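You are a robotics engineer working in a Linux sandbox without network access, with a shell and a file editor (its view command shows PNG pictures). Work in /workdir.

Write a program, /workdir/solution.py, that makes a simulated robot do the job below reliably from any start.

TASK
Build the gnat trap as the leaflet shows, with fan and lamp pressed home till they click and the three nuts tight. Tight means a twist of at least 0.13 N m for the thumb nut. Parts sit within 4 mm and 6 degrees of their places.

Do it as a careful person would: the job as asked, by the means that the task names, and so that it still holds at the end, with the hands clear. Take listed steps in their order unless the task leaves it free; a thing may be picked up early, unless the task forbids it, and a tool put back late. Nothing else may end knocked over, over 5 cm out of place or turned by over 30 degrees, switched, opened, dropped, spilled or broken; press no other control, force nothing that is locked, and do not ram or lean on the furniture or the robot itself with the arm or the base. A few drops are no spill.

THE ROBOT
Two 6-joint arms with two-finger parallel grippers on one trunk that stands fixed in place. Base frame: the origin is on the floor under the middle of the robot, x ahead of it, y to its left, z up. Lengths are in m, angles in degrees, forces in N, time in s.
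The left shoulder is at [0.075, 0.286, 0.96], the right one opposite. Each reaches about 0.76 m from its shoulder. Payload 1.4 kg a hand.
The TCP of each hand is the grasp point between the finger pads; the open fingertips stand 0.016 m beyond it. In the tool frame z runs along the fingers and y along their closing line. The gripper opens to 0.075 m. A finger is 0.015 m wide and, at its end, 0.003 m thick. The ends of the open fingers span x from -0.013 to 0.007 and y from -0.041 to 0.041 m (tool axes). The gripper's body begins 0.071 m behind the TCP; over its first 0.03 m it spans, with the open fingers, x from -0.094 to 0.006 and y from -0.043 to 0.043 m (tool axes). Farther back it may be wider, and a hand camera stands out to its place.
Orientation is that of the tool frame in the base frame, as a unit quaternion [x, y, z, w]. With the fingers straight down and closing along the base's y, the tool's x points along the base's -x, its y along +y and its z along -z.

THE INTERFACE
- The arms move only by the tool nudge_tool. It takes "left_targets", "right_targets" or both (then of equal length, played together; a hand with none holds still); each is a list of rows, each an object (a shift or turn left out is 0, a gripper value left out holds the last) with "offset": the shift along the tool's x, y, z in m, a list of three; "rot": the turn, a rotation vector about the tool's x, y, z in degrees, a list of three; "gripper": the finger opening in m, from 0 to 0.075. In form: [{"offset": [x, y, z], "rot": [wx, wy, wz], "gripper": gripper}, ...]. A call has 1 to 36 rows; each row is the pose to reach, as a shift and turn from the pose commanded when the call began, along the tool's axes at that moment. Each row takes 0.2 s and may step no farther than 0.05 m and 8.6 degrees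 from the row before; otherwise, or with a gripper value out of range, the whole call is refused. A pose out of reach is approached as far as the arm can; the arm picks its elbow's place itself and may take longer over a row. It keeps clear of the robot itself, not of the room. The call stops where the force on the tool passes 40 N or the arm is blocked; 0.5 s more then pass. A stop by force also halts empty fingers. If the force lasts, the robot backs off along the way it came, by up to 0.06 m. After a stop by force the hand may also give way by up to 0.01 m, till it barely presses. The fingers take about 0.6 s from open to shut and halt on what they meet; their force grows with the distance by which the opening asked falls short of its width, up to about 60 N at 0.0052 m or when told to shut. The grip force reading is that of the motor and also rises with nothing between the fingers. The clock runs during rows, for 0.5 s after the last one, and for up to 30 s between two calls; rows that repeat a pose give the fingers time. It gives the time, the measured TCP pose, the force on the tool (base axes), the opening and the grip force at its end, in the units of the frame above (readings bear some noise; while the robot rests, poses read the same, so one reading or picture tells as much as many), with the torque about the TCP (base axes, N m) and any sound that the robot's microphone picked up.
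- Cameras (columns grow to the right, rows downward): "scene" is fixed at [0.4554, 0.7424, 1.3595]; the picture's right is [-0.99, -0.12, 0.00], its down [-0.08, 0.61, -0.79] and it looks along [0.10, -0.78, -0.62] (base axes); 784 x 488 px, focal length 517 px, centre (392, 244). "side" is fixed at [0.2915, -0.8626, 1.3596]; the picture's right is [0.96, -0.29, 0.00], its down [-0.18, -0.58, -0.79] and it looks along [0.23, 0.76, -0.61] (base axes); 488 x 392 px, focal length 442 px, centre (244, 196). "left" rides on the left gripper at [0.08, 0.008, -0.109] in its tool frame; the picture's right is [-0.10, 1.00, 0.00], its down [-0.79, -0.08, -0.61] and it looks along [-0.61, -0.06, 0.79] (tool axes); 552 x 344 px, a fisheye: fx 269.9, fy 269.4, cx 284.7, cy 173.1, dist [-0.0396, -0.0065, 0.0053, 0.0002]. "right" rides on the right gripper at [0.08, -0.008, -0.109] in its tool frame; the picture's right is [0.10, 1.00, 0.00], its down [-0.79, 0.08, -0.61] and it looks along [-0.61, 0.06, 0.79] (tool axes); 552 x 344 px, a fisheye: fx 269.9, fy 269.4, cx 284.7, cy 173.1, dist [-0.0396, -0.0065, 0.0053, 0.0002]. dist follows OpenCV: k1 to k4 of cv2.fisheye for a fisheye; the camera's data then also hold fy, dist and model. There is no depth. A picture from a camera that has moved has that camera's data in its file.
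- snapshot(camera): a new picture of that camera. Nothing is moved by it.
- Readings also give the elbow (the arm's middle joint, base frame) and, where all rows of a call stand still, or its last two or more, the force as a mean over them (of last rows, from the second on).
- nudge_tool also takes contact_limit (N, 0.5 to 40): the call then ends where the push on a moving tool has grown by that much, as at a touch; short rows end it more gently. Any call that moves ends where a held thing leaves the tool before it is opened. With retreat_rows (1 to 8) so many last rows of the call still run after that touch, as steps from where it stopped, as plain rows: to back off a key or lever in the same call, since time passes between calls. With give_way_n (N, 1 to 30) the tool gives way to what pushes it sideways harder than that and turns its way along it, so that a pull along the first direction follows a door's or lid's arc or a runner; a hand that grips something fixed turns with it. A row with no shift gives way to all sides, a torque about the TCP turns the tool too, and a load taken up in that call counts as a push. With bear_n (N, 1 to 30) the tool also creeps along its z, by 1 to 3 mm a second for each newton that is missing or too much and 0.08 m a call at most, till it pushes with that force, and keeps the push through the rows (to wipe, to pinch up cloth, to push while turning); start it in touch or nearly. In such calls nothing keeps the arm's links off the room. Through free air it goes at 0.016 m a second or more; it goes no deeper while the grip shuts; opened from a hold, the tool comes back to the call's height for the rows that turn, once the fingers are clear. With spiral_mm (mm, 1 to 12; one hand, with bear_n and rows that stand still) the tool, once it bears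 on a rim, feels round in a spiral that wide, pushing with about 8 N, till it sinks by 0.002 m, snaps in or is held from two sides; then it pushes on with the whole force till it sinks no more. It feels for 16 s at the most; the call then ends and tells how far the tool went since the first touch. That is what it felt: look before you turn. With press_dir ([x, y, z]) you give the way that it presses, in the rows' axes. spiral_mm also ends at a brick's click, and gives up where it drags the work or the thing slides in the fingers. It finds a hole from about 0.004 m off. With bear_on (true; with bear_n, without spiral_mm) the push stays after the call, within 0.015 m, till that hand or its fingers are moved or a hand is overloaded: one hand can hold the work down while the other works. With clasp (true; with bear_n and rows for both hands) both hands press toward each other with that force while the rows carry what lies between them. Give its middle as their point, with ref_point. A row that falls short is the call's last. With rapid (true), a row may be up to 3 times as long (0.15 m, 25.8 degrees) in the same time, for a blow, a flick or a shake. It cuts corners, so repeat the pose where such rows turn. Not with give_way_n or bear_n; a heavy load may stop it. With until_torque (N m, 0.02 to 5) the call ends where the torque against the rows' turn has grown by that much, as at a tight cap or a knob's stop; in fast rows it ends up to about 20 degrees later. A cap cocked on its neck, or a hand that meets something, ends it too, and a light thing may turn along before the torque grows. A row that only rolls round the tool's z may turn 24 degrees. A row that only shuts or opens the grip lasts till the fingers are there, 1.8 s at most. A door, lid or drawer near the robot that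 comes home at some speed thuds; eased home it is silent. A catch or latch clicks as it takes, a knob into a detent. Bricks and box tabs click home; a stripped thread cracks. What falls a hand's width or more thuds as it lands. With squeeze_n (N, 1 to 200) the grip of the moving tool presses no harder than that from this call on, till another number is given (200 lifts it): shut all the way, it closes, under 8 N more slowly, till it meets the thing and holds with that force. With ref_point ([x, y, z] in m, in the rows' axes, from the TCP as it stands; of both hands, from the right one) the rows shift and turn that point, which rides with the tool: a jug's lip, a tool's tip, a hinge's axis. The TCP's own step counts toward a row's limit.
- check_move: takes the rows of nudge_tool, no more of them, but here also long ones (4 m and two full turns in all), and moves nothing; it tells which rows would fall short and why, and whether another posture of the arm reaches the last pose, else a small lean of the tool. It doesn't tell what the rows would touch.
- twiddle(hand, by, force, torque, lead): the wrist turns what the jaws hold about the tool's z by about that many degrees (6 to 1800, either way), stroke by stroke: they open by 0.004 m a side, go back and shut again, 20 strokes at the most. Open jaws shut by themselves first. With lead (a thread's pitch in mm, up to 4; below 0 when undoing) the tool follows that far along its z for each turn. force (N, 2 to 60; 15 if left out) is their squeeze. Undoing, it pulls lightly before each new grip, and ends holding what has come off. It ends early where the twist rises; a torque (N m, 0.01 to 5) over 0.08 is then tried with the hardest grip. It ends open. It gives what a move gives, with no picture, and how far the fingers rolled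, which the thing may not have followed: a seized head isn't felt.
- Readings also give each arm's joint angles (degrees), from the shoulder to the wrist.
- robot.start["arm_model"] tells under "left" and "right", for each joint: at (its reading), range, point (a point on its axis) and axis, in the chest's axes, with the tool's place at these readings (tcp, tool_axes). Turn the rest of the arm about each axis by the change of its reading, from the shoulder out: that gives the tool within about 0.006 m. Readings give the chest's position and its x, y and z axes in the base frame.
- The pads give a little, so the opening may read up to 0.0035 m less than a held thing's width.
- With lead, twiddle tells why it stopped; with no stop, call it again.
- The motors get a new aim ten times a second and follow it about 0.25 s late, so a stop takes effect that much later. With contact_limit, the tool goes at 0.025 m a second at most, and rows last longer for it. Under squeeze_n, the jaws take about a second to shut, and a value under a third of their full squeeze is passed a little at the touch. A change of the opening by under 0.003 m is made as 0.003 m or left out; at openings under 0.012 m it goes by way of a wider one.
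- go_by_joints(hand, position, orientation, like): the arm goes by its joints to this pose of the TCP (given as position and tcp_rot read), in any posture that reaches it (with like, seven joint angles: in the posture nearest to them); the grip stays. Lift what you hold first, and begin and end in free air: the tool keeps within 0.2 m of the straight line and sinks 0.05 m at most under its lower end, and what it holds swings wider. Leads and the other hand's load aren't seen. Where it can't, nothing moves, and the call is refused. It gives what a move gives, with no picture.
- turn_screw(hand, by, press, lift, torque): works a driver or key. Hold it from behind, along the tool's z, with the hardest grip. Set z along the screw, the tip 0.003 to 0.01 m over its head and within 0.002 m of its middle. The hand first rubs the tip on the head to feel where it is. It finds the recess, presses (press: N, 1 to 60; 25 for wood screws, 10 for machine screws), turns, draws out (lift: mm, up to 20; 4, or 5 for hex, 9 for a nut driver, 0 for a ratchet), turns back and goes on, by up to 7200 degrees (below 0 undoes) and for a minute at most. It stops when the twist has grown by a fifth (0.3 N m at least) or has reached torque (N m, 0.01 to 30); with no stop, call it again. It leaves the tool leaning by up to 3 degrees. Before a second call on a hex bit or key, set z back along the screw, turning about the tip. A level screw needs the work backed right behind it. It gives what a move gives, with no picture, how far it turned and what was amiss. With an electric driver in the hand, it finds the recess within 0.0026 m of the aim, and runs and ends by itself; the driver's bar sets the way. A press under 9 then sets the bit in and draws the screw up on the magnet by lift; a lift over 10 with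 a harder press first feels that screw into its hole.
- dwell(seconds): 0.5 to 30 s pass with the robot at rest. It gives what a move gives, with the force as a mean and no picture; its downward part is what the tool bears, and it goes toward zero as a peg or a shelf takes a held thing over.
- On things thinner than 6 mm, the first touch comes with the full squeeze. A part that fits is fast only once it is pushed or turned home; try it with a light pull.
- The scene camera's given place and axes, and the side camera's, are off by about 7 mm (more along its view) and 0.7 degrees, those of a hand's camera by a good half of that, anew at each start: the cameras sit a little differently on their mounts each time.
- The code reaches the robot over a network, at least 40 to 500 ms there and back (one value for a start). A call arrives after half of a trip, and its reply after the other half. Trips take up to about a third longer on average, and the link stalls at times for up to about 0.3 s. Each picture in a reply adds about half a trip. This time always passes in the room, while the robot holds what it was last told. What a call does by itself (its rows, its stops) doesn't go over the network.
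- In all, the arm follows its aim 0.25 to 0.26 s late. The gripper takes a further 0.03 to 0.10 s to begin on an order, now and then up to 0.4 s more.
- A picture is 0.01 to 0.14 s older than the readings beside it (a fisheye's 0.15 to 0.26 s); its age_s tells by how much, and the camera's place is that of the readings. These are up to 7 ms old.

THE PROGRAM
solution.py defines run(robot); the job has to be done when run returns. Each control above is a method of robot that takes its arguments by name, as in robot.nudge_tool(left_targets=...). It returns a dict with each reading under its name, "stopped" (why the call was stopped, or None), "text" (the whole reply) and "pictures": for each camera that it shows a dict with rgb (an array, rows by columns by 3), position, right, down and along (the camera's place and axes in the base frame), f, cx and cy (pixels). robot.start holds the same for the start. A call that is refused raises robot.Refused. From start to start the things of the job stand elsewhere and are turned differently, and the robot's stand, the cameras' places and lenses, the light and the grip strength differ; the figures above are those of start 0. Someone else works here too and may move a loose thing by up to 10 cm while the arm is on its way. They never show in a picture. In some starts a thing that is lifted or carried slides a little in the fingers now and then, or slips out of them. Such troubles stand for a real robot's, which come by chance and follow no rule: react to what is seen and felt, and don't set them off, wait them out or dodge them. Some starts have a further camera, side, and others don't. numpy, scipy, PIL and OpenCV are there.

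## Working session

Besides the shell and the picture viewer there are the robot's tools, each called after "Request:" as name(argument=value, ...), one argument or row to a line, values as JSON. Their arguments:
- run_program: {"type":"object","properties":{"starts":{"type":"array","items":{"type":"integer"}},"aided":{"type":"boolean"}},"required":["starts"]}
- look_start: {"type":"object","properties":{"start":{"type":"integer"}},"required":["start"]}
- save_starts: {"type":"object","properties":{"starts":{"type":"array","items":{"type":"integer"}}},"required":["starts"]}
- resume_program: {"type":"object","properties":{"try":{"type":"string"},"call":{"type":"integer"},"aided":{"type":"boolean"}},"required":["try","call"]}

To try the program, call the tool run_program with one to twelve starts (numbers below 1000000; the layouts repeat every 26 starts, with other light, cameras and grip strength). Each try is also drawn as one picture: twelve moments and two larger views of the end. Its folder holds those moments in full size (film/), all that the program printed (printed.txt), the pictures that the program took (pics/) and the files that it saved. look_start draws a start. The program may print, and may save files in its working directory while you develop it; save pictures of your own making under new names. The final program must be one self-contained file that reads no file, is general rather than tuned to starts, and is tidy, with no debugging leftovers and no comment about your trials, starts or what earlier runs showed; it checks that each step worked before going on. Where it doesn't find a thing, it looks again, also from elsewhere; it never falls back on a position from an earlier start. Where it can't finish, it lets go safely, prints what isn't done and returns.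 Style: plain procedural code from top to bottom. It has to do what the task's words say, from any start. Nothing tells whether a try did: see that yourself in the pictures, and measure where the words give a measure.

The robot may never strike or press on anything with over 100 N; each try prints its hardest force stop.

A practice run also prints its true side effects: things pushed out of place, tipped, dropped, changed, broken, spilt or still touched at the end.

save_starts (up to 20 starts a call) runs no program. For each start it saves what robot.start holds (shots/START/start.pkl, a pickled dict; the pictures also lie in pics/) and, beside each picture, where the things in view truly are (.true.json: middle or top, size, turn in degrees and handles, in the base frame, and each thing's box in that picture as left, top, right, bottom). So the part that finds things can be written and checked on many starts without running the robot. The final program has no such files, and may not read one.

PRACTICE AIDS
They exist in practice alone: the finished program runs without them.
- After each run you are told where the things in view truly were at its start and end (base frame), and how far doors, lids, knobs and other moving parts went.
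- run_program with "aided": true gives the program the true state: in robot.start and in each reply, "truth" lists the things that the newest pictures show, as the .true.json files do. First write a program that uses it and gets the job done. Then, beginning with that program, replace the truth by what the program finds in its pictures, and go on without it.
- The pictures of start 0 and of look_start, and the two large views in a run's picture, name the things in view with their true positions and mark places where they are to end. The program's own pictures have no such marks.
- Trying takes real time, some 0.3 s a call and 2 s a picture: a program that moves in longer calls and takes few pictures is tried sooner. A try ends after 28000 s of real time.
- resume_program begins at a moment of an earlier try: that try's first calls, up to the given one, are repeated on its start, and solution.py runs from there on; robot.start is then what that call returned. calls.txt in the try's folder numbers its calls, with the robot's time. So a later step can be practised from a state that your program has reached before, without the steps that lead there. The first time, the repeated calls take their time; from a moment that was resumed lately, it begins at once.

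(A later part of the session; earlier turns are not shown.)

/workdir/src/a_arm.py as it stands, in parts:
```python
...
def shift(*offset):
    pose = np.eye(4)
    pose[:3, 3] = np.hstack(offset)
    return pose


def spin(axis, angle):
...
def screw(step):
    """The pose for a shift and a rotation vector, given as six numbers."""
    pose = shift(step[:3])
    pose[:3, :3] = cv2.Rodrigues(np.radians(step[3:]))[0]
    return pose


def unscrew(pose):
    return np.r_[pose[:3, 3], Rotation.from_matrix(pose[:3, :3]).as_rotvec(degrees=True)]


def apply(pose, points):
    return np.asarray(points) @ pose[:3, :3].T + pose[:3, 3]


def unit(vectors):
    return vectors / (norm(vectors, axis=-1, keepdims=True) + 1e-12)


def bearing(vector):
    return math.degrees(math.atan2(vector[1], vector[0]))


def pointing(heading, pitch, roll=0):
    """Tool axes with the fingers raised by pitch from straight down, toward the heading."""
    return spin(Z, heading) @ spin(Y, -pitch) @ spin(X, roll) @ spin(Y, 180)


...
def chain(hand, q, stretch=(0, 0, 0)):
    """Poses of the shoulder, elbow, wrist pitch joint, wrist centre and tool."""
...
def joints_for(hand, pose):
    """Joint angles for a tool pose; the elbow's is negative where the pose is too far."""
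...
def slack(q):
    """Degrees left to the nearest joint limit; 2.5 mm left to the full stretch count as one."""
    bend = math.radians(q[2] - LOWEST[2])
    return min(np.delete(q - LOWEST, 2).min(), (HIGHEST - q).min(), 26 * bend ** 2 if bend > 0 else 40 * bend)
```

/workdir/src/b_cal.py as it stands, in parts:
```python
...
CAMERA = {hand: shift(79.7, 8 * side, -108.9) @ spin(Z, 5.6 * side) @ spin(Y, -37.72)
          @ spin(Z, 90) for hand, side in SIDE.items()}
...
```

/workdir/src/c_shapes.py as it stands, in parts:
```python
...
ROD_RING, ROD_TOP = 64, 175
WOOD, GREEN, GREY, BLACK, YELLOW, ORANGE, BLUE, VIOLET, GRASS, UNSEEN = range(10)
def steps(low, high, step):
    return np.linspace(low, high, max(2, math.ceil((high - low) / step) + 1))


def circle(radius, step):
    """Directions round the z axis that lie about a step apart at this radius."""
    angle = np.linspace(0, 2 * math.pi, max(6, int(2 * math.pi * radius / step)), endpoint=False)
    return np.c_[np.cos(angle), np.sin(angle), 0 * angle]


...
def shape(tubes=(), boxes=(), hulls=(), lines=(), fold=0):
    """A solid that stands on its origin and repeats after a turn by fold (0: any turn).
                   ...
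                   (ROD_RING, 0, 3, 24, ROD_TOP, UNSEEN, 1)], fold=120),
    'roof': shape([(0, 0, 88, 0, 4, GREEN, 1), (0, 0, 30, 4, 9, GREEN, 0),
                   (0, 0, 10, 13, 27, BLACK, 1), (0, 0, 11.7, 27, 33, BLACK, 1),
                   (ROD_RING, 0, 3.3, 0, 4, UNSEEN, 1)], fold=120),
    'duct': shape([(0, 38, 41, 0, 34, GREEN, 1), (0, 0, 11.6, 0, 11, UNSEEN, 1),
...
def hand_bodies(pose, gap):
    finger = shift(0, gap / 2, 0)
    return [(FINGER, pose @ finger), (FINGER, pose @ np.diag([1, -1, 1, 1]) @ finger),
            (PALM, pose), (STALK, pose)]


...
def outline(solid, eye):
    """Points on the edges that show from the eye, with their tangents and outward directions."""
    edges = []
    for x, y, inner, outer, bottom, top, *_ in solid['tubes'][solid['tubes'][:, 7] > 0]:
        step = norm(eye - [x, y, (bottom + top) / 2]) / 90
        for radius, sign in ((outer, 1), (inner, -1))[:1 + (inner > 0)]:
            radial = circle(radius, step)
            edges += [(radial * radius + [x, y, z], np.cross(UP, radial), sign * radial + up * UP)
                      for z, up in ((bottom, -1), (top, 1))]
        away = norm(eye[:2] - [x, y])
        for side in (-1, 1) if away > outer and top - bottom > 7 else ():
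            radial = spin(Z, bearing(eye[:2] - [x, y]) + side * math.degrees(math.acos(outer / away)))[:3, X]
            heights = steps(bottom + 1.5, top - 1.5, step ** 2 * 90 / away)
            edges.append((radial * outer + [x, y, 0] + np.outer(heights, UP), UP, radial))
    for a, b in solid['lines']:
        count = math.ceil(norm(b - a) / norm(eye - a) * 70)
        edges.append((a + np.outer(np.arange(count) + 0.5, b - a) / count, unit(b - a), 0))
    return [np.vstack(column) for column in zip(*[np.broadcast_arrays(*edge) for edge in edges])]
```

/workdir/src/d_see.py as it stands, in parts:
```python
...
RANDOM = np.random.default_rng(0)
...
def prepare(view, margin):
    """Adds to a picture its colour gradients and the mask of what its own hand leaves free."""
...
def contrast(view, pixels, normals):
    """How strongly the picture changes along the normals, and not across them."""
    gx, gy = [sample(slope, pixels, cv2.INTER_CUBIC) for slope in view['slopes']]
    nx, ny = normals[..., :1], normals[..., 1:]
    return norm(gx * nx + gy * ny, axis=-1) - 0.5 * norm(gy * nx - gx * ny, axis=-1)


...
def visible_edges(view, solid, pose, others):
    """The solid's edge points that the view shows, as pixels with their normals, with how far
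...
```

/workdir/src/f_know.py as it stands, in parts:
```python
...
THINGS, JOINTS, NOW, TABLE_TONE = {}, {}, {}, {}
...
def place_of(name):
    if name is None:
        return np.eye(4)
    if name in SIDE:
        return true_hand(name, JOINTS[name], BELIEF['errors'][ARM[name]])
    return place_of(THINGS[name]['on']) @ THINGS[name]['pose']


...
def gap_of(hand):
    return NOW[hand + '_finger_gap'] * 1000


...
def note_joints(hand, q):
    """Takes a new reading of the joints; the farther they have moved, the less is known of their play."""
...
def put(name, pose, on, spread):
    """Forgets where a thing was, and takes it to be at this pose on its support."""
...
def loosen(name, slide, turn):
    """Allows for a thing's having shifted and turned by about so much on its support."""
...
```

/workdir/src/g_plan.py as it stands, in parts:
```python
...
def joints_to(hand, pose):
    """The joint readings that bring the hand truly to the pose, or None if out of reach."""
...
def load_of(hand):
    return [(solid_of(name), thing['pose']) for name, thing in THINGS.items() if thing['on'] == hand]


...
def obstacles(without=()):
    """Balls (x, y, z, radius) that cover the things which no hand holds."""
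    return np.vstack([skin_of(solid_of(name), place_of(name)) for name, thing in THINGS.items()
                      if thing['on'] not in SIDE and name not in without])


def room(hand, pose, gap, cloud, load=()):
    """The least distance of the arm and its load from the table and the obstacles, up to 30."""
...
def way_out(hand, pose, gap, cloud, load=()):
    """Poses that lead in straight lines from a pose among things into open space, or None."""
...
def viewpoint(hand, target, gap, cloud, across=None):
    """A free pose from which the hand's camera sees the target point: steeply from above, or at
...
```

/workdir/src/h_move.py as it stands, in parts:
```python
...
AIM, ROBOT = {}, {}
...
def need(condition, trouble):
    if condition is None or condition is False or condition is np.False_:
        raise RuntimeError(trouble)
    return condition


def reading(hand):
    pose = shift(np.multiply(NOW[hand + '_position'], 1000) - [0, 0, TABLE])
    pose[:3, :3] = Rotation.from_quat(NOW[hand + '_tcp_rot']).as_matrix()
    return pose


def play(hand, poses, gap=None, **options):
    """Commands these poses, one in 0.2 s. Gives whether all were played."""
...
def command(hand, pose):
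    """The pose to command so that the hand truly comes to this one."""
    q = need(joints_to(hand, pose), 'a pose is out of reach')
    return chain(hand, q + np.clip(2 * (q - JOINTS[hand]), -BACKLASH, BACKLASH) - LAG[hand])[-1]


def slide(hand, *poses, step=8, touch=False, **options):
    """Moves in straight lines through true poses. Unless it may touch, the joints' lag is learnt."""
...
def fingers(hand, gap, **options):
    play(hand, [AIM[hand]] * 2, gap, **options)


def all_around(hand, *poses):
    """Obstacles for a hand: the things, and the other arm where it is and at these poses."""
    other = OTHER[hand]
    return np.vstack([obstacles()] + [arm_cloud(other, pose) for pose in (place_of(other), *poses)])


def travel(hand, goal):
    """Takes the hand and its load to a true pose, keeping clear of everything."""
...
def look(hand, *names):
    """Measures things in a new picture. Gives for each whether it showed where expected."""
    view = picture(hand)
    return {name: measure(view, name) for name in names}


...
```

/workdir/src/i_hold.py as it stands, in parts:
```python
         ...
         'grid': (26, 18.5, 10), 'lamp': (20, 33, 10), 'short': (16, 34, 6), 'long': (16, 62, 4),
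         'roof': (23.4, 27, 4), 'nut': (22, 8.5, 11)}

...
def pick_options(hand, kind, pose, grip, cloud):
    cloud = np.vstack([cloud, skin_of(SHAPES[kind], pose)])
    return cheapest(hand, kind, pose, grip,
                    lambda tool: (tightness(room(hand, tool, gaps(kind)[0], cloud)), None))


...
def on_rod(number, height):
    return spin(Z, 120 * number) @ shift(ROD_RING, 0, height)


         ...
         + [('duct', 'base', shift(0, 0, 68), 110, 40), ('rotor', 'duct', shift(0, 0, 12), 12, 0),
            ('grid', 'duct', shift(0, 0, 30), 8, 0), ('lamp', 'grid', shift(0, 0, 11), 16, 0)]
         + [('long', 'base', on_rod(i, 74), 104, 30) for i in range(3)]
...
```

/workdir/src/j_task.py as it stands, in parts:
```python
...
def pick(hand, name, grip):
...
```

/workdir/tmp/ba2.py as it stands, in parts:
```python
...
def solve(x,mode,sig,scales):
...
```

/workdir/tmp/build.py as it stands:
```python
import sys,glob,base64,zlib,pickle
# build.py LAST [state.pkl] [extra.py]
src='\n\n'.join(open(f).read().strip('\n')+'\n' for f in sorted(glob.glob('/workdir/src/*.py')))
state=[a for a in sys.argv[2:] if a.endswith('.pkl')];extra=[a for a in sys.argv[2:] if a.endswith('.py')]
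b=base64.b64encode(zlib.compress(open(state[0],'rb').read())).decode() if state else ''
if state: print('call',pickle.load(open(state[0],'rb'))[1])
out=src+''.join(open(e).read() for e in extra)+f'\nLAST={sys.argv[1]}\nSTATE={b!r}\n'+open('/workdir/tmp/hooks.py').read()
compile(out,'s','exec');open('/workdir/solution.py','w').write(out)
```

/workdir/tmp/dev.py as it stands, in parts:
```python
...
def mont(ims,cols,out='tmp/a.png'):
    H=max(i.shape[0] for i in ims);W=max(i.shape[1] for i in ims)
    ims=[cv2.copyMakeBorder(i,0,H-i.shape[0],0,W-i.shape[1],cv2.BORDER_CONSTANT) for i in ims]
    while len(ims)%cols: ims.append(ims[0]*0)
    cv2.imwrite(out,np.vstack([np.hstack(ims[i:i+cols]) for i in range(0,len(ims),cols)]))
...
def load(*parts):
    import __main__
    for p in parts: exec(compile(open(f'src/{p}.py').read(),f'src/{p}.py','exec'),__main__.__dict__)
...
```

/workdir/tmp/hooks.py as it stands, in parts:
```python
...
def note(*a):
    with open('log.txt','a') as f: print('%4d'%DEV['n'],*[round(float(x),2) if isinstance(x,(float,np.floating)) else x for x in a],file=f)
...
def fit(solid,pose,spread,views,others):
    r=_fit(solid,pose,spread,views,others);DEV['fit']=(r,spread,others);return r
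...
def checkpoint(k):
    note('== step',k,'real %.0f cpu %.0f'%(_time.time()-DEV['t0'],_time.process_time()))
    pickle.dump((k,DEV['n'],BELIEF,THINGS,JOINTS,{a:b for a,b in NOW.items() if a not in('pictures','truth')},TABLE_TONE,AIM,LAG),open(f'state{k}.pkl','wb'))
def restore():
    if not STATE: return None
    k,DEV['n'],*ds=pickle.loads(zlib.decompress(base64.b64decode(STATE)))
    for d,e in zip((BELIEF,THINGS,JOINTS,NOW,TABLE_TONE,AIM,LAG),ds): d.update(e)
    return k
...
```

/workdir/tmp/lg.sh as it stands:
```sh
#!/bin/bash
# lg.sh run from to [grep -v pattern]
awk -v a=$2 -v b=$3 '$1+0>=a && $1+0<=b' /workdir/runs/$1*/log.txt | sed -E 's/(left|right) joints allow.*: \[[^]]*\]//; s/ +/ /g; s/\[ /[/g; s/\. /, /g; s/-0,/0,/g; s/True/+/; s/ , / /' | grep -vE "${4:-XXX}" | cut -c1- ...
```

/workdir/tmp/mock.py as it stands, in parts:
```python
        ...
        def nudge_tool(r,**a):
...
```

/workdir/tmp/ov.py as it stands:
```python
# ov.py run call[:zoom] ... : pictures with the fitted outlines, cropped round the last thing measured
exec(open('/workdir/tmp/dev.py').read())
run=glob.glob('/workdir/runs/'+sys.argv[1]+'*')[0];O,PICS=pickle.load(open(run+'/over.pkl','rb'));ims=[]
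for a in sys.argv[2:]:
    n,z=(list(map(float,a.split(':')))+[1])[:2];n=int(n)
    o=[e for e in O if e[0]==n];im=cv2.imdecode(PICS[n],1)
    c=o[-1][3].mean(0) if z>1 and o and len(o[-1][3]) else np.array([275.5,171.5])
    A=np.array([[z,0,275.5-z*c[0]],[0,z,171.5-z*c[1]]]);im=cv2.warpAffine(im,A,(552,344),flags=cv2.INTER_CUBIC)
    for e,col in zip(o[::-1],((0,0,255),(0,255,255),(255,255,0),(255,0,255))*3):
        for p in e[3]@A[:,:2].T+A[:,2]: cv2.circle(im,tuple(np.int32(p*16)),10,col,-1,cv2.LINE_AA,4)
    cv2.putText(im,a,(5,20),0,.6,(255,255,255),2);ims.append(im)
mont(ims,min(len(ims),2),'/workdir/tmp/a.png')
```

```bash
cd /workdir; cat >> tmp/dev.py <<'E'
def over_view(run,n,name):
    d=glob.glob(f'runs/{run}*')[0];O,PICS=pickle.load(open(d+'/over.pkl','rb'))
    e=[o for o in O if o[0]==n and o[2]==name][0];s=int(d.split('start')[1])
    lens=pickle.load(open(f'shots/{s}/start.pkl','rb'))['pictures'][e[1]]
    v=dict(lens,rgb=cv2.imdecode(PICS[n],1)[...,::-1].copy(),pose=e[4],own=hand_bodies(e[6],e[7])[:3],hand=e[1]);prepare(v,2)
    return v,e[5]
def draw(v,solid,pose,z=1,others=[]):
    p=visible_edges(v,solid,pose,others)[0];c=(p.min(0)+p.max(0))/2 if z>1 else np.array([275.5,171.5])
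    A=np.array([[z,0,275.5-z*c[0]],[0,z,171.5-z*c[1]]]);im=cv2.warpAffine(v['rgb'][...,::-1].copy(),A,(552,344),flags=cv2.INTER_CUBIC)
    for q in p@A[:,:2].T+A[:,2]: cv2.circle(im,tuple(np.int32(q*16)),10,(0,0,255),-1,cv2.LINE_AA,4)
    return im
E
cat > tmp/q.py <<'E'
exec(open('/workdir/tmp/dev.py').read()); load('a_arm','b_cal','c_shapes','d_see')
def roof(t,rd=46,kz=12,kr=10.5): return shape([(0, 0, 88, 0, t, GREEN, 1), (0, 0, 30, t, 9, GREEN, 0),(0,0,rd,t-1,t,GREEN,1),
                   (0, 0, kr, kz, 28, BLACK, 1), (0, 0, 12, 28, 33, BLACK, 1),(ROD_RING, 0, 3.6, 0, t, UNSEEN, 1)], fold=120)
ims=[]
for n in (574,556,554):
  v,P0=over_view('014',n,'roof')
  for t in (4,4.5,5,6):
    S=roof(t);best=None
    for k in range(8):
        P=P0@screw(RANDOM.normal(size=6)*[2,2,2,1,1,1.5]*(k>0))
        for w in (2,.7,.5):
            sp=np.diag([w,w,w,w*.7,w*.7,w])**2
            M,b,sup,c=fit(S,P,sp,[v],[]);P=P@screw(sp@np.linalg.solve(np.eye(6)+M@sp,b))
        sh=np.tanh(contrast(v,*visible_edges(v,S,P,[])[:2]).clip(0)/.15).mean()
        if best is None or sh>best[0]: best=sh,sup,P
    print(n,t,round(best[0],3),round(best[1],3),unscrew(inv(P0)@best[2]))
    if t in(4,5): ims.append(draw(v,S,best[2],1.5))
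mont(ims,2)
E
python3 tmp/q.py
```

```text
574 4 0.736 0.602 [-1.02 -2.92  0.02  0.76 -0.39  2.3 ]
574 4.5 0.781 0.637 [-0.88 -2.69 -0.11  0.87 -0.35  1.96]
574 5 0.805 0.631 [-0.45 -2.28 -0.15  1.13 -0.27  1.46]
574 6 0.785 0.595 [-0.17 -3.39 -1.7   0.87 -0.12  1.97]
556 4 0.738 0.585 [-0.08 -0.45  1.03 -1.35  0.18 -0.57]
556 4.5 0.741 0.618 [-0.34 -3.72 -0.14  0.32 -0.03  1.81]
556 5 0.754 0.598 [-0.41 -3.55 -0.2   0.15  0.1   1.92]
556 6 0.719 0.549 [-0.82 -2.67 -0.23  0.13  0.39  0.43]
554 4 0.833 0.616 [ 0.07 -1.   -0.04  0.16  0.11  0.55]
554 4.5 0.837 0.635 [-0.6  -2.06 -0.89  0.17 -0.11  1.3 ]
554 5 0.826 0.697 [-0.62 -2.09 -1.02  0.42 -0.2   1.75]
554 6 0.807 0.606 [ 0.07  1.58  0.49  1.01 -0.03  1.79]
```

View /workdir/tmp/a.png

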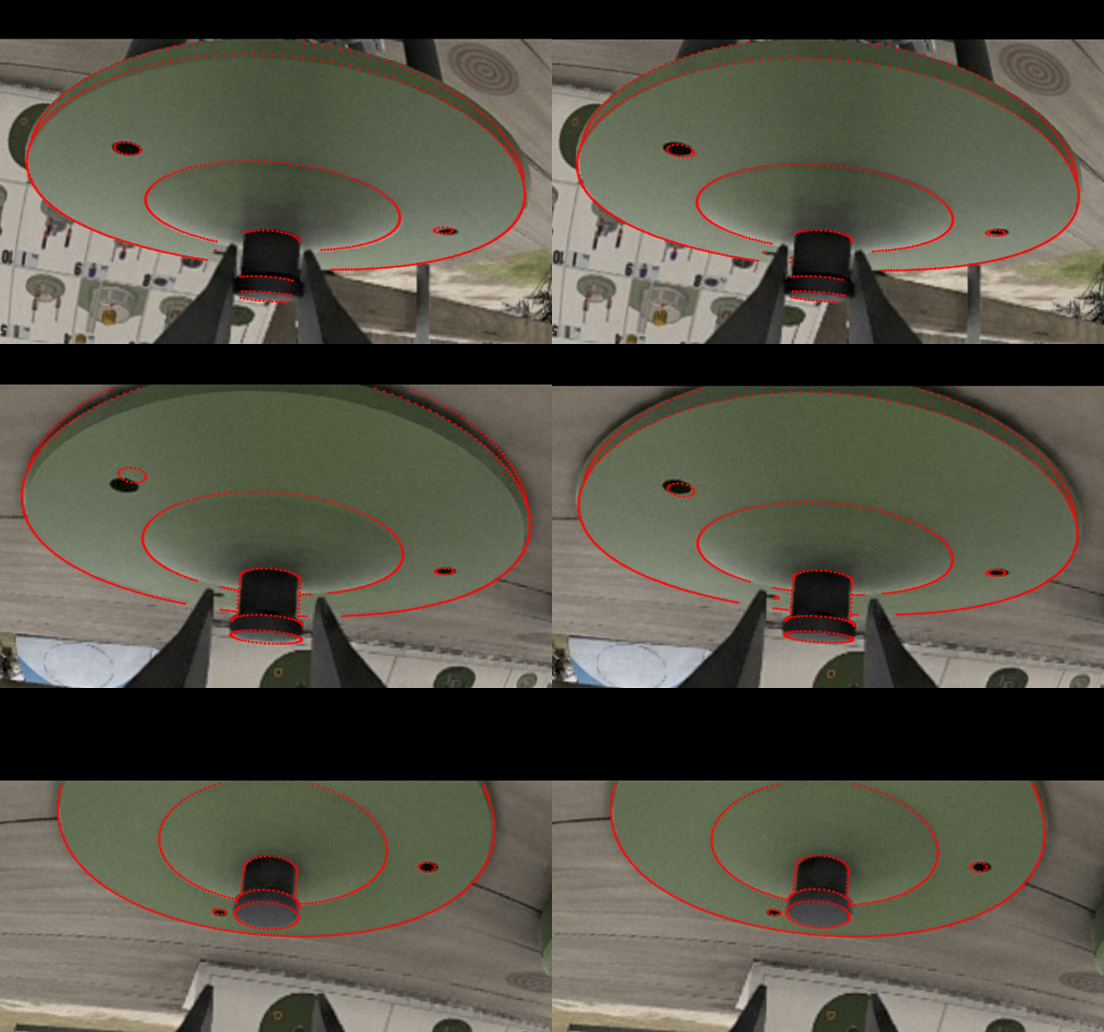

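```bash
cd /workdir; cat > tmp/ed.py <<'E'
def sub(f,a,b):
    import glob
    f=glob.glob('/workdir/src/'+f+'*')[0] if '/' not in f else f
    s=open(f).read();assert s.count(a)==1,(f,s.count(a),a);open(f,'w').write(s.replace(a,b))
E
python3 - <<'E'
exec(open('tmp/ed.py').read())
sub('c_','''    'roof': shape([(0, 0, 88, 0, 4, GREEN, 1), (0, 0, 30, 4, 9, GREEN, 0),
                   (0, 0, 10, 13, 27, BLACK, 1), (0, 0, 11.7, 27, 33, BLACK, 1),
                   (ROD_RING, 0, 3.3, 0, 4, UNSEEN, 1)], fold=120),''','''    'roof': shape([(0, 0, 88, 0, 5, GREEN, 1), (0, 0, 38, 5, 10, GREEN, 0),
                   (0, 0, 10.5, 12, 28, BLACK, 1), (0, 0, 12, 28, 33, BLACK, 1),
                   (ROD_RING, 0, 3.6, 0, 5, UNSEEN, 1)], fold=120),''')
sub('c_','''            radial = circle(radius, step)
''','''            radial = circle(radius, max(step, math.sqrt(step * radius / 5)))
''')
sub('i_',"'roof': (23.4, 27, 4)","'roof': (24, 28, 4)")
sub('i_',"shift(0, 0, 30), 8, 0), ('lamp'","shift(0, 0, 28), 10, 0), ('lamp'")
E
cat > tmp/x3.py <<'E'

KP = np.array([300, 350, 250, 13, 13, 13])
def jacobian(hand, q):
    pose = chain(hand, q)[-1]
    moves = np.array([unscrew(inv(pose) @ chain(hand, q + step)[-1]) for step in np.eye(6) * 1e-3]).T / 1e-3
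    return np.kron(np.eye(2), pose[:3, :3]) @ moves

def bearing_on(hand, pose, force, twist=0):
    q = joints_for(hand, command(hand, pose))
    J=jacobian(hand,q)
    return chain(hand, q + (J[:3].T @ [0,0,-force] *0.0573 + J[3:].T@[0,0,-twist]) * 57.3/ KP)[-1]

def truth(rod):
    r=ROBOT['robot'].snapshot(camera='scene')
    for t in r.get('truth',[]):
        c=np.array(t['centre'])*1000-[0,0,720]
        if t['name']=='thumb nut' and c[2]>100 and norm(c-rod)<40 or 'base' in t['name']: note('   truth',t['name'][-4:],c,t['yaw'],t['tilt'],{k:v for k,v in t.items() if k not in('name','centre','size','yaw','tilt','foot_top_z','box')} or '')

def run(robot):
    ROBOT['robot'] = robot
    NOW.update(robot.start)
    k=restore();hand='right';other='left'
    rod=min(range(3),key=lambda i:norm(apply(place_of('base')@on_rod(i,0),[0,0,0])-[559,-115,0]))
    name=min([n for n in THINGS if n.startswith('nut')],key=lambda n:norm(place_of(n)[:3,3]-[424,-389,0]))
    cloud=obstacles([name])
    def top(z): return shift(apply(place_of('base')@on_rod(rod,z),[0,0,0]))
    for pitch in range(10,66,5):
        grip=shift(0,0,9)@pointing(0,pitch)@shift(-1,0,-11)
        ok=[a for a in range(-120,150,5) if all((q:=joints_to(hand,P:=top(z)@spin(Z,a)@grip)) is not None and slack(q)>4 and room(hand,P,30,cloud)>0.5 for z in (168,178))]
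        note(pitch,ok[:1],ok[-1:],len(ok))
    grip=shift(0,0,9)@pointing(0,40)@shift(-1,0,-11)
    c,start,_=pick_options(hand,'nut',place_of(name),grip,cloud)[0]
    pick(hand,name,inv(place_of(name))@start@grip)
    hi,lo=65,-20
    held=lambda: inv(THINGS[name]['pose'])
    a0=bearing((held())[:3,Z]-held()[:3,X])
    tool=lambda z,a: top(z)@spin(Z,a-a0)@held()
    travel(hand,need(way_out(hand,tool(180,hi),gap_of(hand),obstacles(),load_of(hand)),'x')[-1])
    loosen(name,1,2);look(hand,'base','roof',name)
    mouth=top(175)[:3,3]
    sight = unit((mouth - (tool(175,20) @ CAMERA[hand])[:3, 3]) * [1, 1, 0])
    travel(other, need(viewpoint(other, mouth, 75, all_around(other, tool(175,hi), tool(175,lo),tool(175,20)), sight), 'no view'))
    look(other,'base','roof',name)
    travel(hand,tool(181,hi))
    for i in range(2):
        look(other,'base','roof',name);look(hand,'base','roof',name)
        note('miss',place_of(name)[:3,3]-top(178)[:3,3])
        slide(hand,tool(178,hi))
    truth(mouth)
    slide(hand,tool(174,hi),step=2,touch=True)
    note('at',place_of(name)[:3,3]-top(0)[:3,3]);truth(mouth)
    for f in (3,6):
        play(hand,[bearing_on(hand,tool(174,hi),f)]*3)
        note('at',place_of(name)[:3,3]-top(0)[:3,3]);truth(mouth)
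    checkpoint(20)
    for a,b in ((hi,40),(40,10),(10,lo)):
        play(hand,[bearing_on(hand,tool(174,x),3) for x in steps(a,b,5)])
        note('at',place_of(name)[:3,3]-top(0)[:3,3]);truth(mouth)
    play(hand,[bearing_on(hand,tool(174,lo),0)]*2)
    look(other,'base','roof',name)
    fingers(hand,30);truth(mouth)
    put(name,on_rod(rod,174),'base',np.diag([.3,.3,1.5,.5,.5,1])**2)
    look(other,'base','roof',name);look(hand,'base','roof',name);note('nut',THINGS[name]['pose'][:3,3])
    checkpoint(21)
    for i in range(5):
        T=lambda a: place_of(name)[:3,3]
        z=THINGS[name]['pose'][2,3]
        play(hand,[command(hand,top(z)@spin(Z,x)@grip) for x in steps(lo,hi,7)])
        fingers(hand,0,squeeze_n=20)
        play(hand,[command(hand,top(z)@spin(Z,x)@grip) for x in steps(hi,lo,7)])
        fingers(hand,30);truth(mouth)
        THINGS[name]['pose']=shift(0,0,-.25)@THINGS[name]['pose']
    look(other,'base','roof',name);look(hand,'base','roof',name);note('nut',THINGS[name]['pose'][:3,3])
    checkpoint(22)
E
python3 tmp/build.py 13 runs/014_start0/state13.pkl tmp/x3.py
```

```text
call 588
```

Request:
resume_program(
  try="014_start0",
  call=588,
  aided=true,
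)

```text
start 0: the program ran to its end; ended at 1274 s after 32 calls; force stops 0; side effects: gt nut2 is still touched; picture: runs/017_start0/film.png
truly, at the start (base frame, m): gnat trap base middle [0.59, -0.06, 0.807], turned -90.0 degrees; catch cup middle [0.46, 0.103, 0.74], turned 2.0 degrees; scent lure middle [0.392, 0.234, 0.732], turned -13.0 degrees; fan duct middle [0.708, 0.113, 0.737], turned 91.0 degrees; lamp grid middle [0.548, 0.333, 0.732], turned -15.0 degrees; rain roof middle [0.649, -0.264, 0.736], turned -104.0 degrees; short spacer middle [0.495, -0.413, 0.742], turned 0.0 degrees; long spacer middle [0.475, -0.193, 0.774], turned -85.0 degrees; short spacer middle [0.579, -0.531, 0.742], turned -17.0 degrees; long spacer middle [0.48, -0.243, 0.774], turned -85.0 degrees; short spacer middle [0.483, -0.49, 0.742], turned 88.0 degrees; long spacer middle [0.484, -0.293, 0.774], turned -85.0 degrees; fan rotor middle [0.546, 0.203, 0.73], turned 84.0 degrees; violet lamp middle [0.388, -0.017, 0.731], turned -166.0 degrees; thumb nut middle [0.426, -0.111, 0.726], turned -22.0 degrees; thumb nut middle [0.66, -0.452, 0.726], turned 13.0 degrees
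truly, at the end (base frame, m): gnat trap base middle [0.59, -0.061, 0.807], turned -90.0 degrees; catch cup middle [0.59, -0.061, 0.764], turned -29.0 degrees; fan duct middle [0.583, -0.047, 0.805], turned 30.0 degrees; lamp grid middle [0.592, -0.061, 0.828], turned -29.0 degrees; rain roof middle [0.59, -0.06, 0.898], turned -90.0 degrees; short spacer middle [0.558, -0.005, 0.766], turned 48.0 degrees; long spacer middle [0.655, -0.06, 0.838], turned -87.0 degrees; short spacer middle [0.559, -0.116, 0.766], turned 25.0 degrees; long spacer middle [0.559, -0.005, 0.838], turned -62.0 degrees; short spacer middle [0.654, -0.061, 0.766], turned 124.0 degrees; long spacer middle [0.559, -0.116, 0.838], turned -61.0 degrees; fan rotor middle [0.59, -0.06, 0.81], turned 93.0 degrees; thumb nut middle [0.426, -0.111, 0.726], turned -22.0 degrees; thumb nut middle [0.66, -0.452, 0.726], turned 13.0 degrees; thumb nut middle [0.558, -0.116, 0.899], turned -85.0 degrees; lamp holder middle [0.445, -0.03, 0.729], turned -90.0 degrees
           ~~~~~~~~~~~~^^
Refused: row 2 steps farther than a row can; nothing moved
```

```bash
cd /workdir; tmp/lg.sh 017 0 9999 | grep -v '^ *File\|~~'; python3 tmp/ov.py 017 $(python3 -c "
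import pickle;O,P=pickle.load(open('runs/017_start0/over.pkl','rb'));print(*['%d:3'%n for n in sorted(P)[-4:]])")
```

```text
 588 10 [] [] 0
 588 15 [] [] 0
 588 20 [] [] 0
 588 25 [-20] [65] 18
 588 30 [-35] [75] 23
 588 35 [-40] [80] 25
 588 40 [-45] [85] 27
 588 45 [-45] [90] 28
 588 50 [-50] [90] 29
 588 55 [-50] [90] 29
 588 60 [-50] [90] 29
 588 65 [-50] [90] 29
 589 r 2 t1224 z279.3 F [0.1 -0.2 0.1] T0.03 gap35.9/0 
 590 r 19 t1228 z77.6 F [-2.9 1.1 0.8] T-0.01 gap35.9/0 
 591 see r nut 1 + 0.73 60 [1.3 0.3 0.1 0, 0, 0, ] chi 0
 592 r 24 t1235 z56.9 F [1.4 -0.5 -0.7] T0.01 gap35.9/0 
 593 see r nut 1 + 0.89 74 [0.3 1.1 0.3 0, -0.1 0, ] chi 1
 594 r 6 t1238 z20.9 F [-0.8 0.3 1.2] T0.02 gap35.9/0 
 595 see r nut 1 + 0.93 82 [-0.2 0, -0.3 0, 0.1 0, ] chi 0
 596 r 2 t1240 z20.9 F [-1, -0.1 1.4] T-0.01 gap35.9/0 
 597 r 2 t1242 z20.4 F [0, -0.8 -0.3] T0.07 gap20.5/30 {'squeeze_n': 30} 
 598 r 2 t1243 z27.1 F [0.8 0, -1.1] T0.00 gap20.5/29 
 599 see r nut 1 + 0.94 50 [-0.8 0.5 -2, -0.4 1.1 0, ] chi 2
 600 r 3 t1245 z44.0 F [0.2 -0.5 -1.3] T-0.04 gap20.5/30 
 601 r 26 t1251 z225.4 F [-0.6 0.1 0.3] T-0.01 gap20.5/29 
 602 see r base + 0.73 55 [-2.1 0.5 -0.8 -0.1 0.2 -0.1] chi 3
 602 see r roof + 0.77 111 [0.3 -0.3 0.3 0.1 0, 0.1] chi 2
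 602 see r nut 1 + 0.98 48 [-0.4 0, 0.1 0.6 -0.3 0, ] chi 0
 603 l 21 t1257 z294.5 F [-2.4 1.3 -0.5] T0.05 gap74.9/0 
 604 see l base + 0.63 112 [-1.6 -0.2 -1.3 0.1 0.1 0, ] chi 1
 604 see l roof + 0.56 138 [-0.5 0.6 -0.4 0, 0, -0.2] chi 5
 604 see l nut 1 False 0.42 19 [-0.9 0.2 0.3 0, 0, 0, ] chi 1
 605 r 2 t1259 z223.5 F [2.5 1.1 0.9] T-0.01 gap20.5/30 
 606 r 4 t1261 z202.0 F [5.4 0.9 0.8] T-0.02 gap20.5/29 
 607 see l base + 0.55 116 [-0.1 0.1 0, 0, 0, 0, ] chi 0
 607 see l roof + 0.61 135 [-0.1 0.1 -0.1 0, 0, -0.1] chi 1
 607 see l nut 1 + 0.84 19 [0.3 -0.1 -0.3 -0.1 0, 0, ] chi 0
 608 see r base + 0.72 75 [-0.2 -0.4 -0.4 0, 0, -0.1] chi 2
 608 see r roof + 0.68 141 [0.3 -0.2 0.8 0, 0, 0.1] chi 19
 608 see r nut 1 + 0.98 47 [0, 0, 0, -0.1 -0.1 0, ] chi 0
 608 miss [1.3 0, 2.3]
 609 r 2 t1264 z202.2 F [-2.8 -0.2 0, ] T-0.01 gap20.5/30 
 610 see l base + 0.59 116 [0, 0, 0, 0, 0, 0.] chi 0
 610 see l roof + 0.63 139 [-0.1 0, -0.1 0, 0, 0, ] chi 1
 610 see l nut 1 + 0.72 18 [0.1 -0.4 0.8 -0.1 -0.1 0, ] chi 3
 611 see r base + 0.76 76 [0.4 0.2 0.2 0, -0.1 0, ] chi 2
 611 see r roof + 0.74 141 [0.2 -0.2 -0.2 0, -0.1 0.1] chi 2
 611 see r nut 1 + 0.92 48 [0, 0, 0, -0.1 0, 0, ] chi 0
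 611 miss [2, 0.4 3.2]
 612 r 2 t1266 z200.4 F [-2.7 0.3 -0.3] T-0.01 gap20.5/29 
 613 truth base [590, -60, 87.] -90.0 0 
 613 truth nut [559, -116, 184.] -82.0 0 
 614 r 4 t1268 z195.4 F [0.4 0.3 0.3] T0.06 gap20.4/28 
 614 at [0, 0, 174.3]
 615 truth base [590, -61, 87.] -90.0 0 
 615 truth nut [558, -116, 179.] -84.0 0 
 616 r 3 t1271 z194.5 F [2.5 -0.1 5.1] T0.00 gap20.4/29 
 616 at [-0.4 -0.2 173.4]
 617 truth base [590, -61, 87.] -90.0 0 
 617 truth nut [558, -116, 179.] -84.0 0 
 618 r 3 t1273 z193.8 F [-2.6 -0.6 5.1] T0.01 gap20.4/28 
 618 at [-0.7 -0.4 172.7]
 619 truth base [590, -61, 87.] -90.0 0 
 619 truth nut [558, -116, 179.] -85.0 0 
 619 == step 20 real 86 cpu 4
 619 Traceback (most recent call last):
 try: _run(Spy(robot))
 play(hand,[bearing_on(hand,tool(174,x),3) for x in steps(a,b,5)])
 reply = ROBOT['robot'].nudge_tool(**{hand + '_targets': rows}, **options)
 r=getattr(s.r,k)(**a);DEV['n']+=1
Refused: row 2 steps farther than a row can; nothing moved
```

```bash
cd /workdir; python3 - <<'E'
s=open('tmp/x3.py').read()
s=s[:s.index('def run')]+'''
def run(robot):
    ROBOT['robot'] = robot
    NOW.update(robot.start)
    k=restore();hand='right';other='left';name='nut 1'
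    rod=min(range(3),key=lambda i:norm(apply(place_of('base')@on_rod(i,0),[0,0,0])-[559,-115,0]))
    def top(z): return shift(apply(place_of('base')@on_rod(rod,z),[0,0,0]))
    grip=shift(0,0,9)@pointing(0,40)@shift(-1,0,-11)
    hi,lo=65,-25;mouth=top(175)[:3,3]
    held=lambda: inv(THINGS[name]['pose'])
    a0=bearing((held())[:3,Z]-held()[:3,X])
    tool=lambda z,a: top(z)@spin(Z,a-a0)@held()
    arc=lambda a,b,s: np.linspace(a,b,math.ceil(abs(a-b)/s)+1)
    for a,b in ((hi,40),(40,10),(10,lo)):
        play(hand,[bearing_on(hand,tool(174,x),3) for x in arc(a,b,5)])
        note('at',place_of(name)[:3,3]-top(0)[:3,3]);truth(mouth)
    play(hand,[bearing_on(hand,tool(173,lo),0)]*2)
    look(other,'base','roof',name)
    fingers(hand,30);truth(mouth)
    put(name,on_rod(rod,173),'base',np.diag([.3,.3,1.5,.5,.5,1])**2)
    look(other,'base','roof',name);look(hand,'base','roof',name);note('nut',THINGS[name]['pose'][:3,3])
    checkpoint(21)
    for i in range(8):
        z=THINGS[name]['pose'][2,3]
        play(hand,[command(hand,top(z)@spin(Z,x)@grip) for x in arc(lo,hi,7.5)])
        fingers(hand,0,squeeze_n=20)
        play(hand,[command(hand,top(z)@spin(Z,x)@grip) for x in arc(hi,lo,7.5)])
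        fingers(hand,30);truth(mouth)
        THINGS[name]['pose']=shift(0,0,-.25)@THINGS[name]['pose']
    look(other,'base','roof',name);look(hand,'base','roof',name);note('nut',THINGS[name]['pose'][:3,3])
    checkpoint(22)
'''
open('tmp/x3.py','w').write(s)
E
python3 tmp/build.py 13 runs/017_start0/state20.pkl tmp/x3.py
```

```text
call 619
```

Request:
resume_program(
  try="017_start0",
  call=619,
  aided=true,
)

```text
start 0: the program ran to its end; ended at 1378 s after 54 calls; force stops 0; side effects: none; picture: runs/018_start0/film.png
truly, at the start (base frame, m): gnat trap base middle [0.59, -0.06, 0.807], turned -90.0 degrees; catch cup middle [0.46, 0.103, 0.74], turned 2.0 degrees; scent lure middle [0.392, 0.234, 0.732], turned -13.0 degrees; fan duct middle [0.708, 0.113, 0.737], turned 91.0 degrees; lamp grid middle [0.548, 0.333, 0.732], turned -15.0 degrees; rain roof middle [0.649, -0.264, 0.736], turned -104.0 degrees; short spacer middle [0.495, -0.413, 0.742], turned 0.0 degrees; long spacer middle [0.475, -0.193, 0.774], turned -85.0 degrees; short spacer middle [0.579, -0.531, 0.742], turned -17.0 degrees; long spacer middle [0.48, -0.243, 0.774], turned -85.0 degrees; short spacer middle [0.483, -0.49, 0.742], turned 88.0 degrees; long spacer middle [0.484, -0.293, 0.774], turned -85.0 degrees; fan rotor middle [0.546, 0.203, 0.73], turned 84.0 degrees; violet lamp middle [0.388, -0.017, 0.731], turned -166.0 degrees; thumb nut middle [0.426, -0.111, 0.726], turned -22.0 degrees; thumb nut middle [0.66, -0.452, 0.726], turned 13.0 degrees
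truly, at the end (base frame, m): gnat trap base middle [0.59, -0.061, 0.807], turned -90.0 degrees; catch cup middle [0.59, -0.062, 0.764], turned -30.0 degrees; fan duct middle [0.582, -0.048, 0.805], turned 30.0 degrees; lamp grid middle [0.591, -0.062, 0.828], turned -30.0 degrees; rain roof middle [0.589, -0.061, 0.898], turned -90.0 degrees; short spacer middle [0.557, -0.006, 0.766], turned 48.0 degrees; long spacer middle [0.654, -0.061, 0.838], turned -87.0 degrees; short spacer middle [0.558, -0.116, 0.766], turned 24.0 degrees; long spacer middle [0.558, -0.006, 0.838], turned -62.0 degrees; short spacer middle [0.654, -0.062, 0.766], turned 124.0 degrees; long spacer middle [0.558, -0.117, 0.838], turned -61.0 degrees; fan rotor middle [0.59, -0.061, 0.81], turned 92.0 degrees; thumb nut middle [0.426, -0.111, 0.726], turned -22.0 degrees; thumb nut middle [0.66, -0.452, 0.726], turned 13.0 degrees; thumb nut middle [0.558, -0.117, 0.897], turned 177.0 degrees; lamp holder middle [0.445, -0.03, 0.729], turned -90.0 degrees
```

```bash
cd /workdir; tmp/lg.sh 018 0 9999 | grep -v '^ *File\|~~'
```

```text
 620 r 6 t1275 z194.4 F [2.8 0, 4.2] T0.05 gap19.8/25 
 620 at [-0.2 0.7 172.5]
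 621 truth base [590, -61, 87.] -90.0 0 
 621 truth nut [558, -116, 179.] -116.0 0 
 622 r 7 t1278 z193.8 F [-2.8 -1.3 0.1] T0.02 gap19.6/29 
 622 at [0.5 0, 171.9]
 623 truth base [590, -61, 87.] -90.0 0 
 623 truth nut [558, -116, 179.] -145.0 0 
 624 r 8 t1281 z193.1 F [-4.7 -4.9 0.9] T0.07 gap19.6/29 
 624 at [0.5 -0.2 171.8]
 625 truth base [590, -61, 87.] -90.0 0 
 625 truth nut [558, -116, 179.] 179.0 0 
 626 r 2 t1283 z194.2 F [3.1 0.5 1.4] T0.03 gap19.5/29 
 627 see l base + 0.65 109 [-0.1 0, 0, 0, 0, 0, ] chi 0
 627 see l roof + 0.68 139 [-0.1 0, -0.1 0, 0, 0, ] chi 1
 627 see l nut 1 + 0.59 17 [0.2 -0.2 0.6 0.1 -0.1 0, ] chi 0
 628 r 2 t1285 z194.4 F [-0.6 -1.4 -0.9] T0.00 gap29.5/0 
 629 truth base [590, -61, 87.] -90.0 0 
 629 truth nut [558, -116, 179.] 178.0 0 
 630 see l base + 0.65 109 [0, 0, 0, 0, 0, -0.] chi 0
 630 see l roof + 0.70 138 [-0.1 0, -0.1 0, 0, 0, ] chi 0
 630 see l nut 1 + 0.67 24 [0, 0, 1.2 0.1 -0.1 0, ] chi 1
 631 see r base + 0.82 17 [0.1 0.1 0.2 0, 0, 0, ] chi 0
 631 see r roof + 0.54 204 [0.1 0.2 -0.3 0, -0.1 -0.1] chi 3
 631 see r nut 1 + 0.93 80 [0.3 0, -0.1 -0.3 0.1 0, ] chi 1
 631 nut [-32.1 -55.6 174.1]
 631 == step 21 real 142 cpu 1
 632 r 13 t1291 z194.7 F [-2.1 -0.7 -1.2] T-0.05 gap29.5/0 
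 633 r 2 t1293 z194.3 F [-2.2 -0.6 0.1] T-0.04 gap19.8/16 {'squeeze_n': 20} 
 634 r 13 t1296 z193.1 F [-4.1 -4.3 0.5] T0.04 gap19.8/16 
 635 r 2 t1298 z194.1 F [-2.4 -0.9 -1.2] T0.02 gap29.8/0 
 636 truth base [590, -61, 87.] -90.0 0 
 636 truth nut [558, -116, 178.] 87.0 0 
 637 r 13 t1302 z195.2 F [-4.9 -0.3 -0.5] T-0.04 gap29.8/0 
 638 r 2 t1304 z195.4 F [3.2 1, 2, ] T0.01 gap19.7/17 {'squeeze_n': 20} 
 639 r 13 t1308 z194.0 F [-4.7 -4.6 -0.9] T0.08 gap19.7/17 
 640 r 2 t1309 z194.1 F [-2.4 -2.5 -0.4] T0.04 gap29.7/0 
 641 truth base [590, -61, 87.] -90.0 0 
 641 truth nut [558, -116, 178.] -3.0 0 
 642 r 13 t1313 z194.5 F [-5, -0.1 0, ] T-0.02 gap29.7/0 
 643 r 2 t1315 z193.6 F [-0.4 0.5 0.2] T-0.01 gap19.8/16 {'squeeze_n': 20} 
 644 r 13 t1319 z192.7 F [-2.4 -3.9 -0.4] T0.10 gap19.8/17 
 645 r 2 t1320 z192.5 F [1.1 -0.2 -0.3] T0.05 gap29.7/0 
 646 truth base [590, -61, 87.] -90.0 0 
 646 truth nut [558, -116, 178.] -93.0 0 
 647 r 13 t1324 z194.8 F [-6.6 -0.7 -1.1] T-0.08 gap29.7/0 
 648 r 2 t1326 z193.8 F [-2.8 -0.5 -0.2] T0.01 gap19.8/17 {'squeeze_n': 20} 
 649 r 13 t1330 z192.7 F [-5.4 -5.7 0, ] T0.03 gap19.8/16 
 650 r 2 t1332 z192.9 F [-1.8 -1.4 0.3] T0.03 gap29.8/0 
 651 truth base [590, -61, 87.] -90.0 0 
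 651 truth nut [558, -116, 178.] 177.0 0 
 652 r 13 t1336 z194.9 F [-2.1 0, -0.9] T-0.03 gap29.8/0 
 653 r 2 t1338 z193.6 F [-3, -0.3 0, ] T0.01 gap19.7/17 {'squeeze_n': 20} 
 654 r 13 t1341 z192.3 F [-4.7 -4.2 -0.3] T0.10 gap19.7/17 
 655 r 2 t1343 z192.6 F [-3.6 -2.8 -1.2] T0.02 gap29.7/0 
 656 truth base [590, -61, 87.] -90.0 0 
 656 truth nut [558, -116, 177.] 87.0 0 
 657 r 13 t1347 z193.7 F [-5.8 -0.7 -1.4] T-0.06 gap29.7/0 
 658 r 2 t1349 z192.8 F [-3.4 -1, 0.2] T-0.01 gap19.7/17 {'squeeze_n': 20} 
 659 r 13 t1352 z191.7 F [-4.4 -4.2 0, ] T0.07 gap19.7/17 
 660 r 2 t1354 z191.5 F [1.2 0, 0, ] T-0.01 gap29.7/0 
 661 truth base [590, -61, 87.] -90.0 0 
 661 truth nut [558, -116, 177.] -3.0 0 
 662 r 13 t1358 z194.1 F [-4.1 -0.2 -1.2] T-0.05 gap29.7/0 
 663 r 2 t1360 z193.5 F [0.3 -0.2 0, ] T-0.05 gap19.7/17 {'squeeze_n': 20} 
 664 r 13 t1363 z192.4 F [0.1 -2.3 0.4] T0.11 gap19.7/17 
 665 r 2 t1365 z191.3 F [0.4 -0.7 -0.6] T0.05 gap29.7/0 
 666 truth base [590, -61, 87.] -90.0 0 
 666 truth nut [558, -117, 177.] -93.0 0 
 667 r 13 t1369 z193.1 F [-5.9 -1.4 -0.9] T-0.04 gap29.7/0 
 668 r 2 t1371 z192.5 F [-3.1 -1.4 0, ] T-0.03 gap19.7/17 {'squeeze_n': 20} 
 669 r 13 t1374 z191.9 F [-4.8 -4.4 -1.5] T0.06 gap19.7/16 
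 670 r 2 t1376 z193.3 F [-2, -0.8 -0.3] T0.00 gap29.7/0 
 671 truth base [590, -61, 87.] -90.0 0 
 671 truth nut [558, -117, 177.] 177.0 0 
 672 see l base + 0.67 109 [0, 0, 0, 0, 0, -0.] chi 0
 672 see l roof + 0.66 136 [0, 0, 0, 0, 0, 0.] chi 0
 672 see l nut 1 False 0.50 24 [0, 0, 0, 0, 0, 0.] chi 0
 673 see r base + 0.67 18 [-0.7 -0.6 -0.6 -0.1 0.1 0, ] chi 0
 673 see r roof + 0.53 199 [0, 0.3 -0.3 0, -0.1 0, ] chi 3
 673 see r nut 1 + 0.90 80 [0.1 -0.1 0, 0, 0.1 0, ] chi 1
 673 nut [-32.1 -55.7 172.1]
 673 == step 22 real 430 cpu 2
```

```bash
cd /workdir; python3 - <<'E'
s=open('tmp/x3.py').read()
s=s[:s.index("    held=lambda")]+'''
    arc=lambda a,b,n: a+(b-a)*(1-np.cos(np.pi*np.arange(1,n+1)/n))/2
    for i in range(20):
        z=max(167.5,172-i*.25)
        P=lambda x:command(hand,top(z)@spin(Z,x)@grip)
        back=[P(x) for x in arc(lo,hi,8)];fore=[P(x) for x in arc(hi,lo,9)]
        poses=[AIM[hand]]+back+back[-1:]*2+fore+fore[-1:]*3
        rows = [{'offset': (row[:3] / 1000).tolist(), 'rot': row[3:].tolist()} for row in [unscrew(inv(AIM[hand]) @ pose) for pose in poses]]
        rows[0]['gripper']=.030;rows[len(back)+2]['gripper']=0
        NOW.update(robot.nudge_tool(right_targets=rows,rapid=True,squeeze_n=20));AIM[hand]=poses[-1]
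        note_joints(hand, joints_for(hand, reading(hand)))
        note('lag',unscrew(reading(hand)@inv(AIM[hand]))[3:],(reading(hand)-AIM[hand])[:3,3],np.array(NOW[hand+'_torque'])*100)
        if i%4==0 or i>13: truth(mouth)
        if i==13: checkpoint(23)
        if NOW['stopped']: break
    fingers(hand,30);truth(mouth)
'''
open('tmp/x3.py','w').write(s)
E
python3 tmp/build.py 13 runs/018_start0/state22.pkl tmp/x3.py
```

```text
call 673
```

Request:
resume_program(
  try="018_start0",
  call=673,
  aided=true,
)

```text
start 0: the program ran to its end; ended at 1501 s after 28 calls; force stops 0; side effects: none; picture: runs/019_start0/film.png
truly, at the start (base frame, m): gnat trap base middle [0.59, -0.06, 0.807], turned -90.0 degrees; catch cup middle [0.46, 0.103, 0.74], turned 2.0 degrees; scent lure middle [0.392, 0.234, 0.732], turned -13.0 degrees; fan duct middle [0.708, 0.113, 0.737], turned 91.0 degrees; lamp grid middle [0.548, 0.333, 0.732], turned -15.0 degrees; rain roof middle [0.649, -0.264, 0.736], turned -104.0 degrees; short spacer middle [0.495, -0.413, 0.742], turned 0.0 degrees; long spacer middle [0.475, -0.193, 0.774], turned -85.0 degrees; short spacer middle [0.579, -0.531, 0.742], turned -17.0 degrees; long spacer middle [0.48, -0.243, 0.774], turned -85.0 degrees; short spacer middle [0.483, -0.49, 0.742], turned 88.0 degrees; long spacer middle [0.484, -0.293, 0.774], turned -85.0 degrees; fan rotor middle [0.546, 0.203, 0.73], turned 84.0 degrees; violet lamp middle [0.388, -0.017, 0.731], turned -166.0 degrees; thumb nut middle [0.426, -0.111, 0.726], turned -22.0 degrees; thumb nut middle [0.66, -0.452, 0.726], turned 13.0 degrees
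truly, at the end (base frame, m): gnat trap base middle [0.588, -0.063, 0.807], turned -92.0 degrees; catch cup middle [0.588, -0.063, 0.764], turned -31.0 degrees; fan duct middle [0.581, -0.049, 0.805], turned 28.0 degrees; lamp grid middle [0.589, -0.064, 0.828], turned -31.0 degrees; rain roof middle [0.587, -0.062, 0.898], turned -92.0 degrees; short spacer middle [0.557, -0.006, 0.766], turned 46.0 degrees; long spacer middle [0.653, -0.065, 0.838], turned -89.0 degrees; short spacer middle [0.555, -0.117, 0.766], turned 23.0 degrees; long spacer middle [0.558, -0.006, 0.838], turned -64.0 degrees; short spacer middle [0.652, -0.065, 0.766], turned 122.0 degrees; long spacer middle [0.555, -0.117, 0.838], turned -63.0 degrees; fan rotor middle [0.588, -0.062, 0.81], turned 91.0 degrees; thumb nut middle [0.426, -0.111, 0.726], turned -22.0 degrees; thumb nut middle [0.66, -0.452, 0.726], turned 13.0 degrees; thumb nut middle [0.554, -0.117, 0.893], turned -98.0 degrees; lamp holder middle [0.445, -0.03, 0.729], turned -90.0 degrees
```

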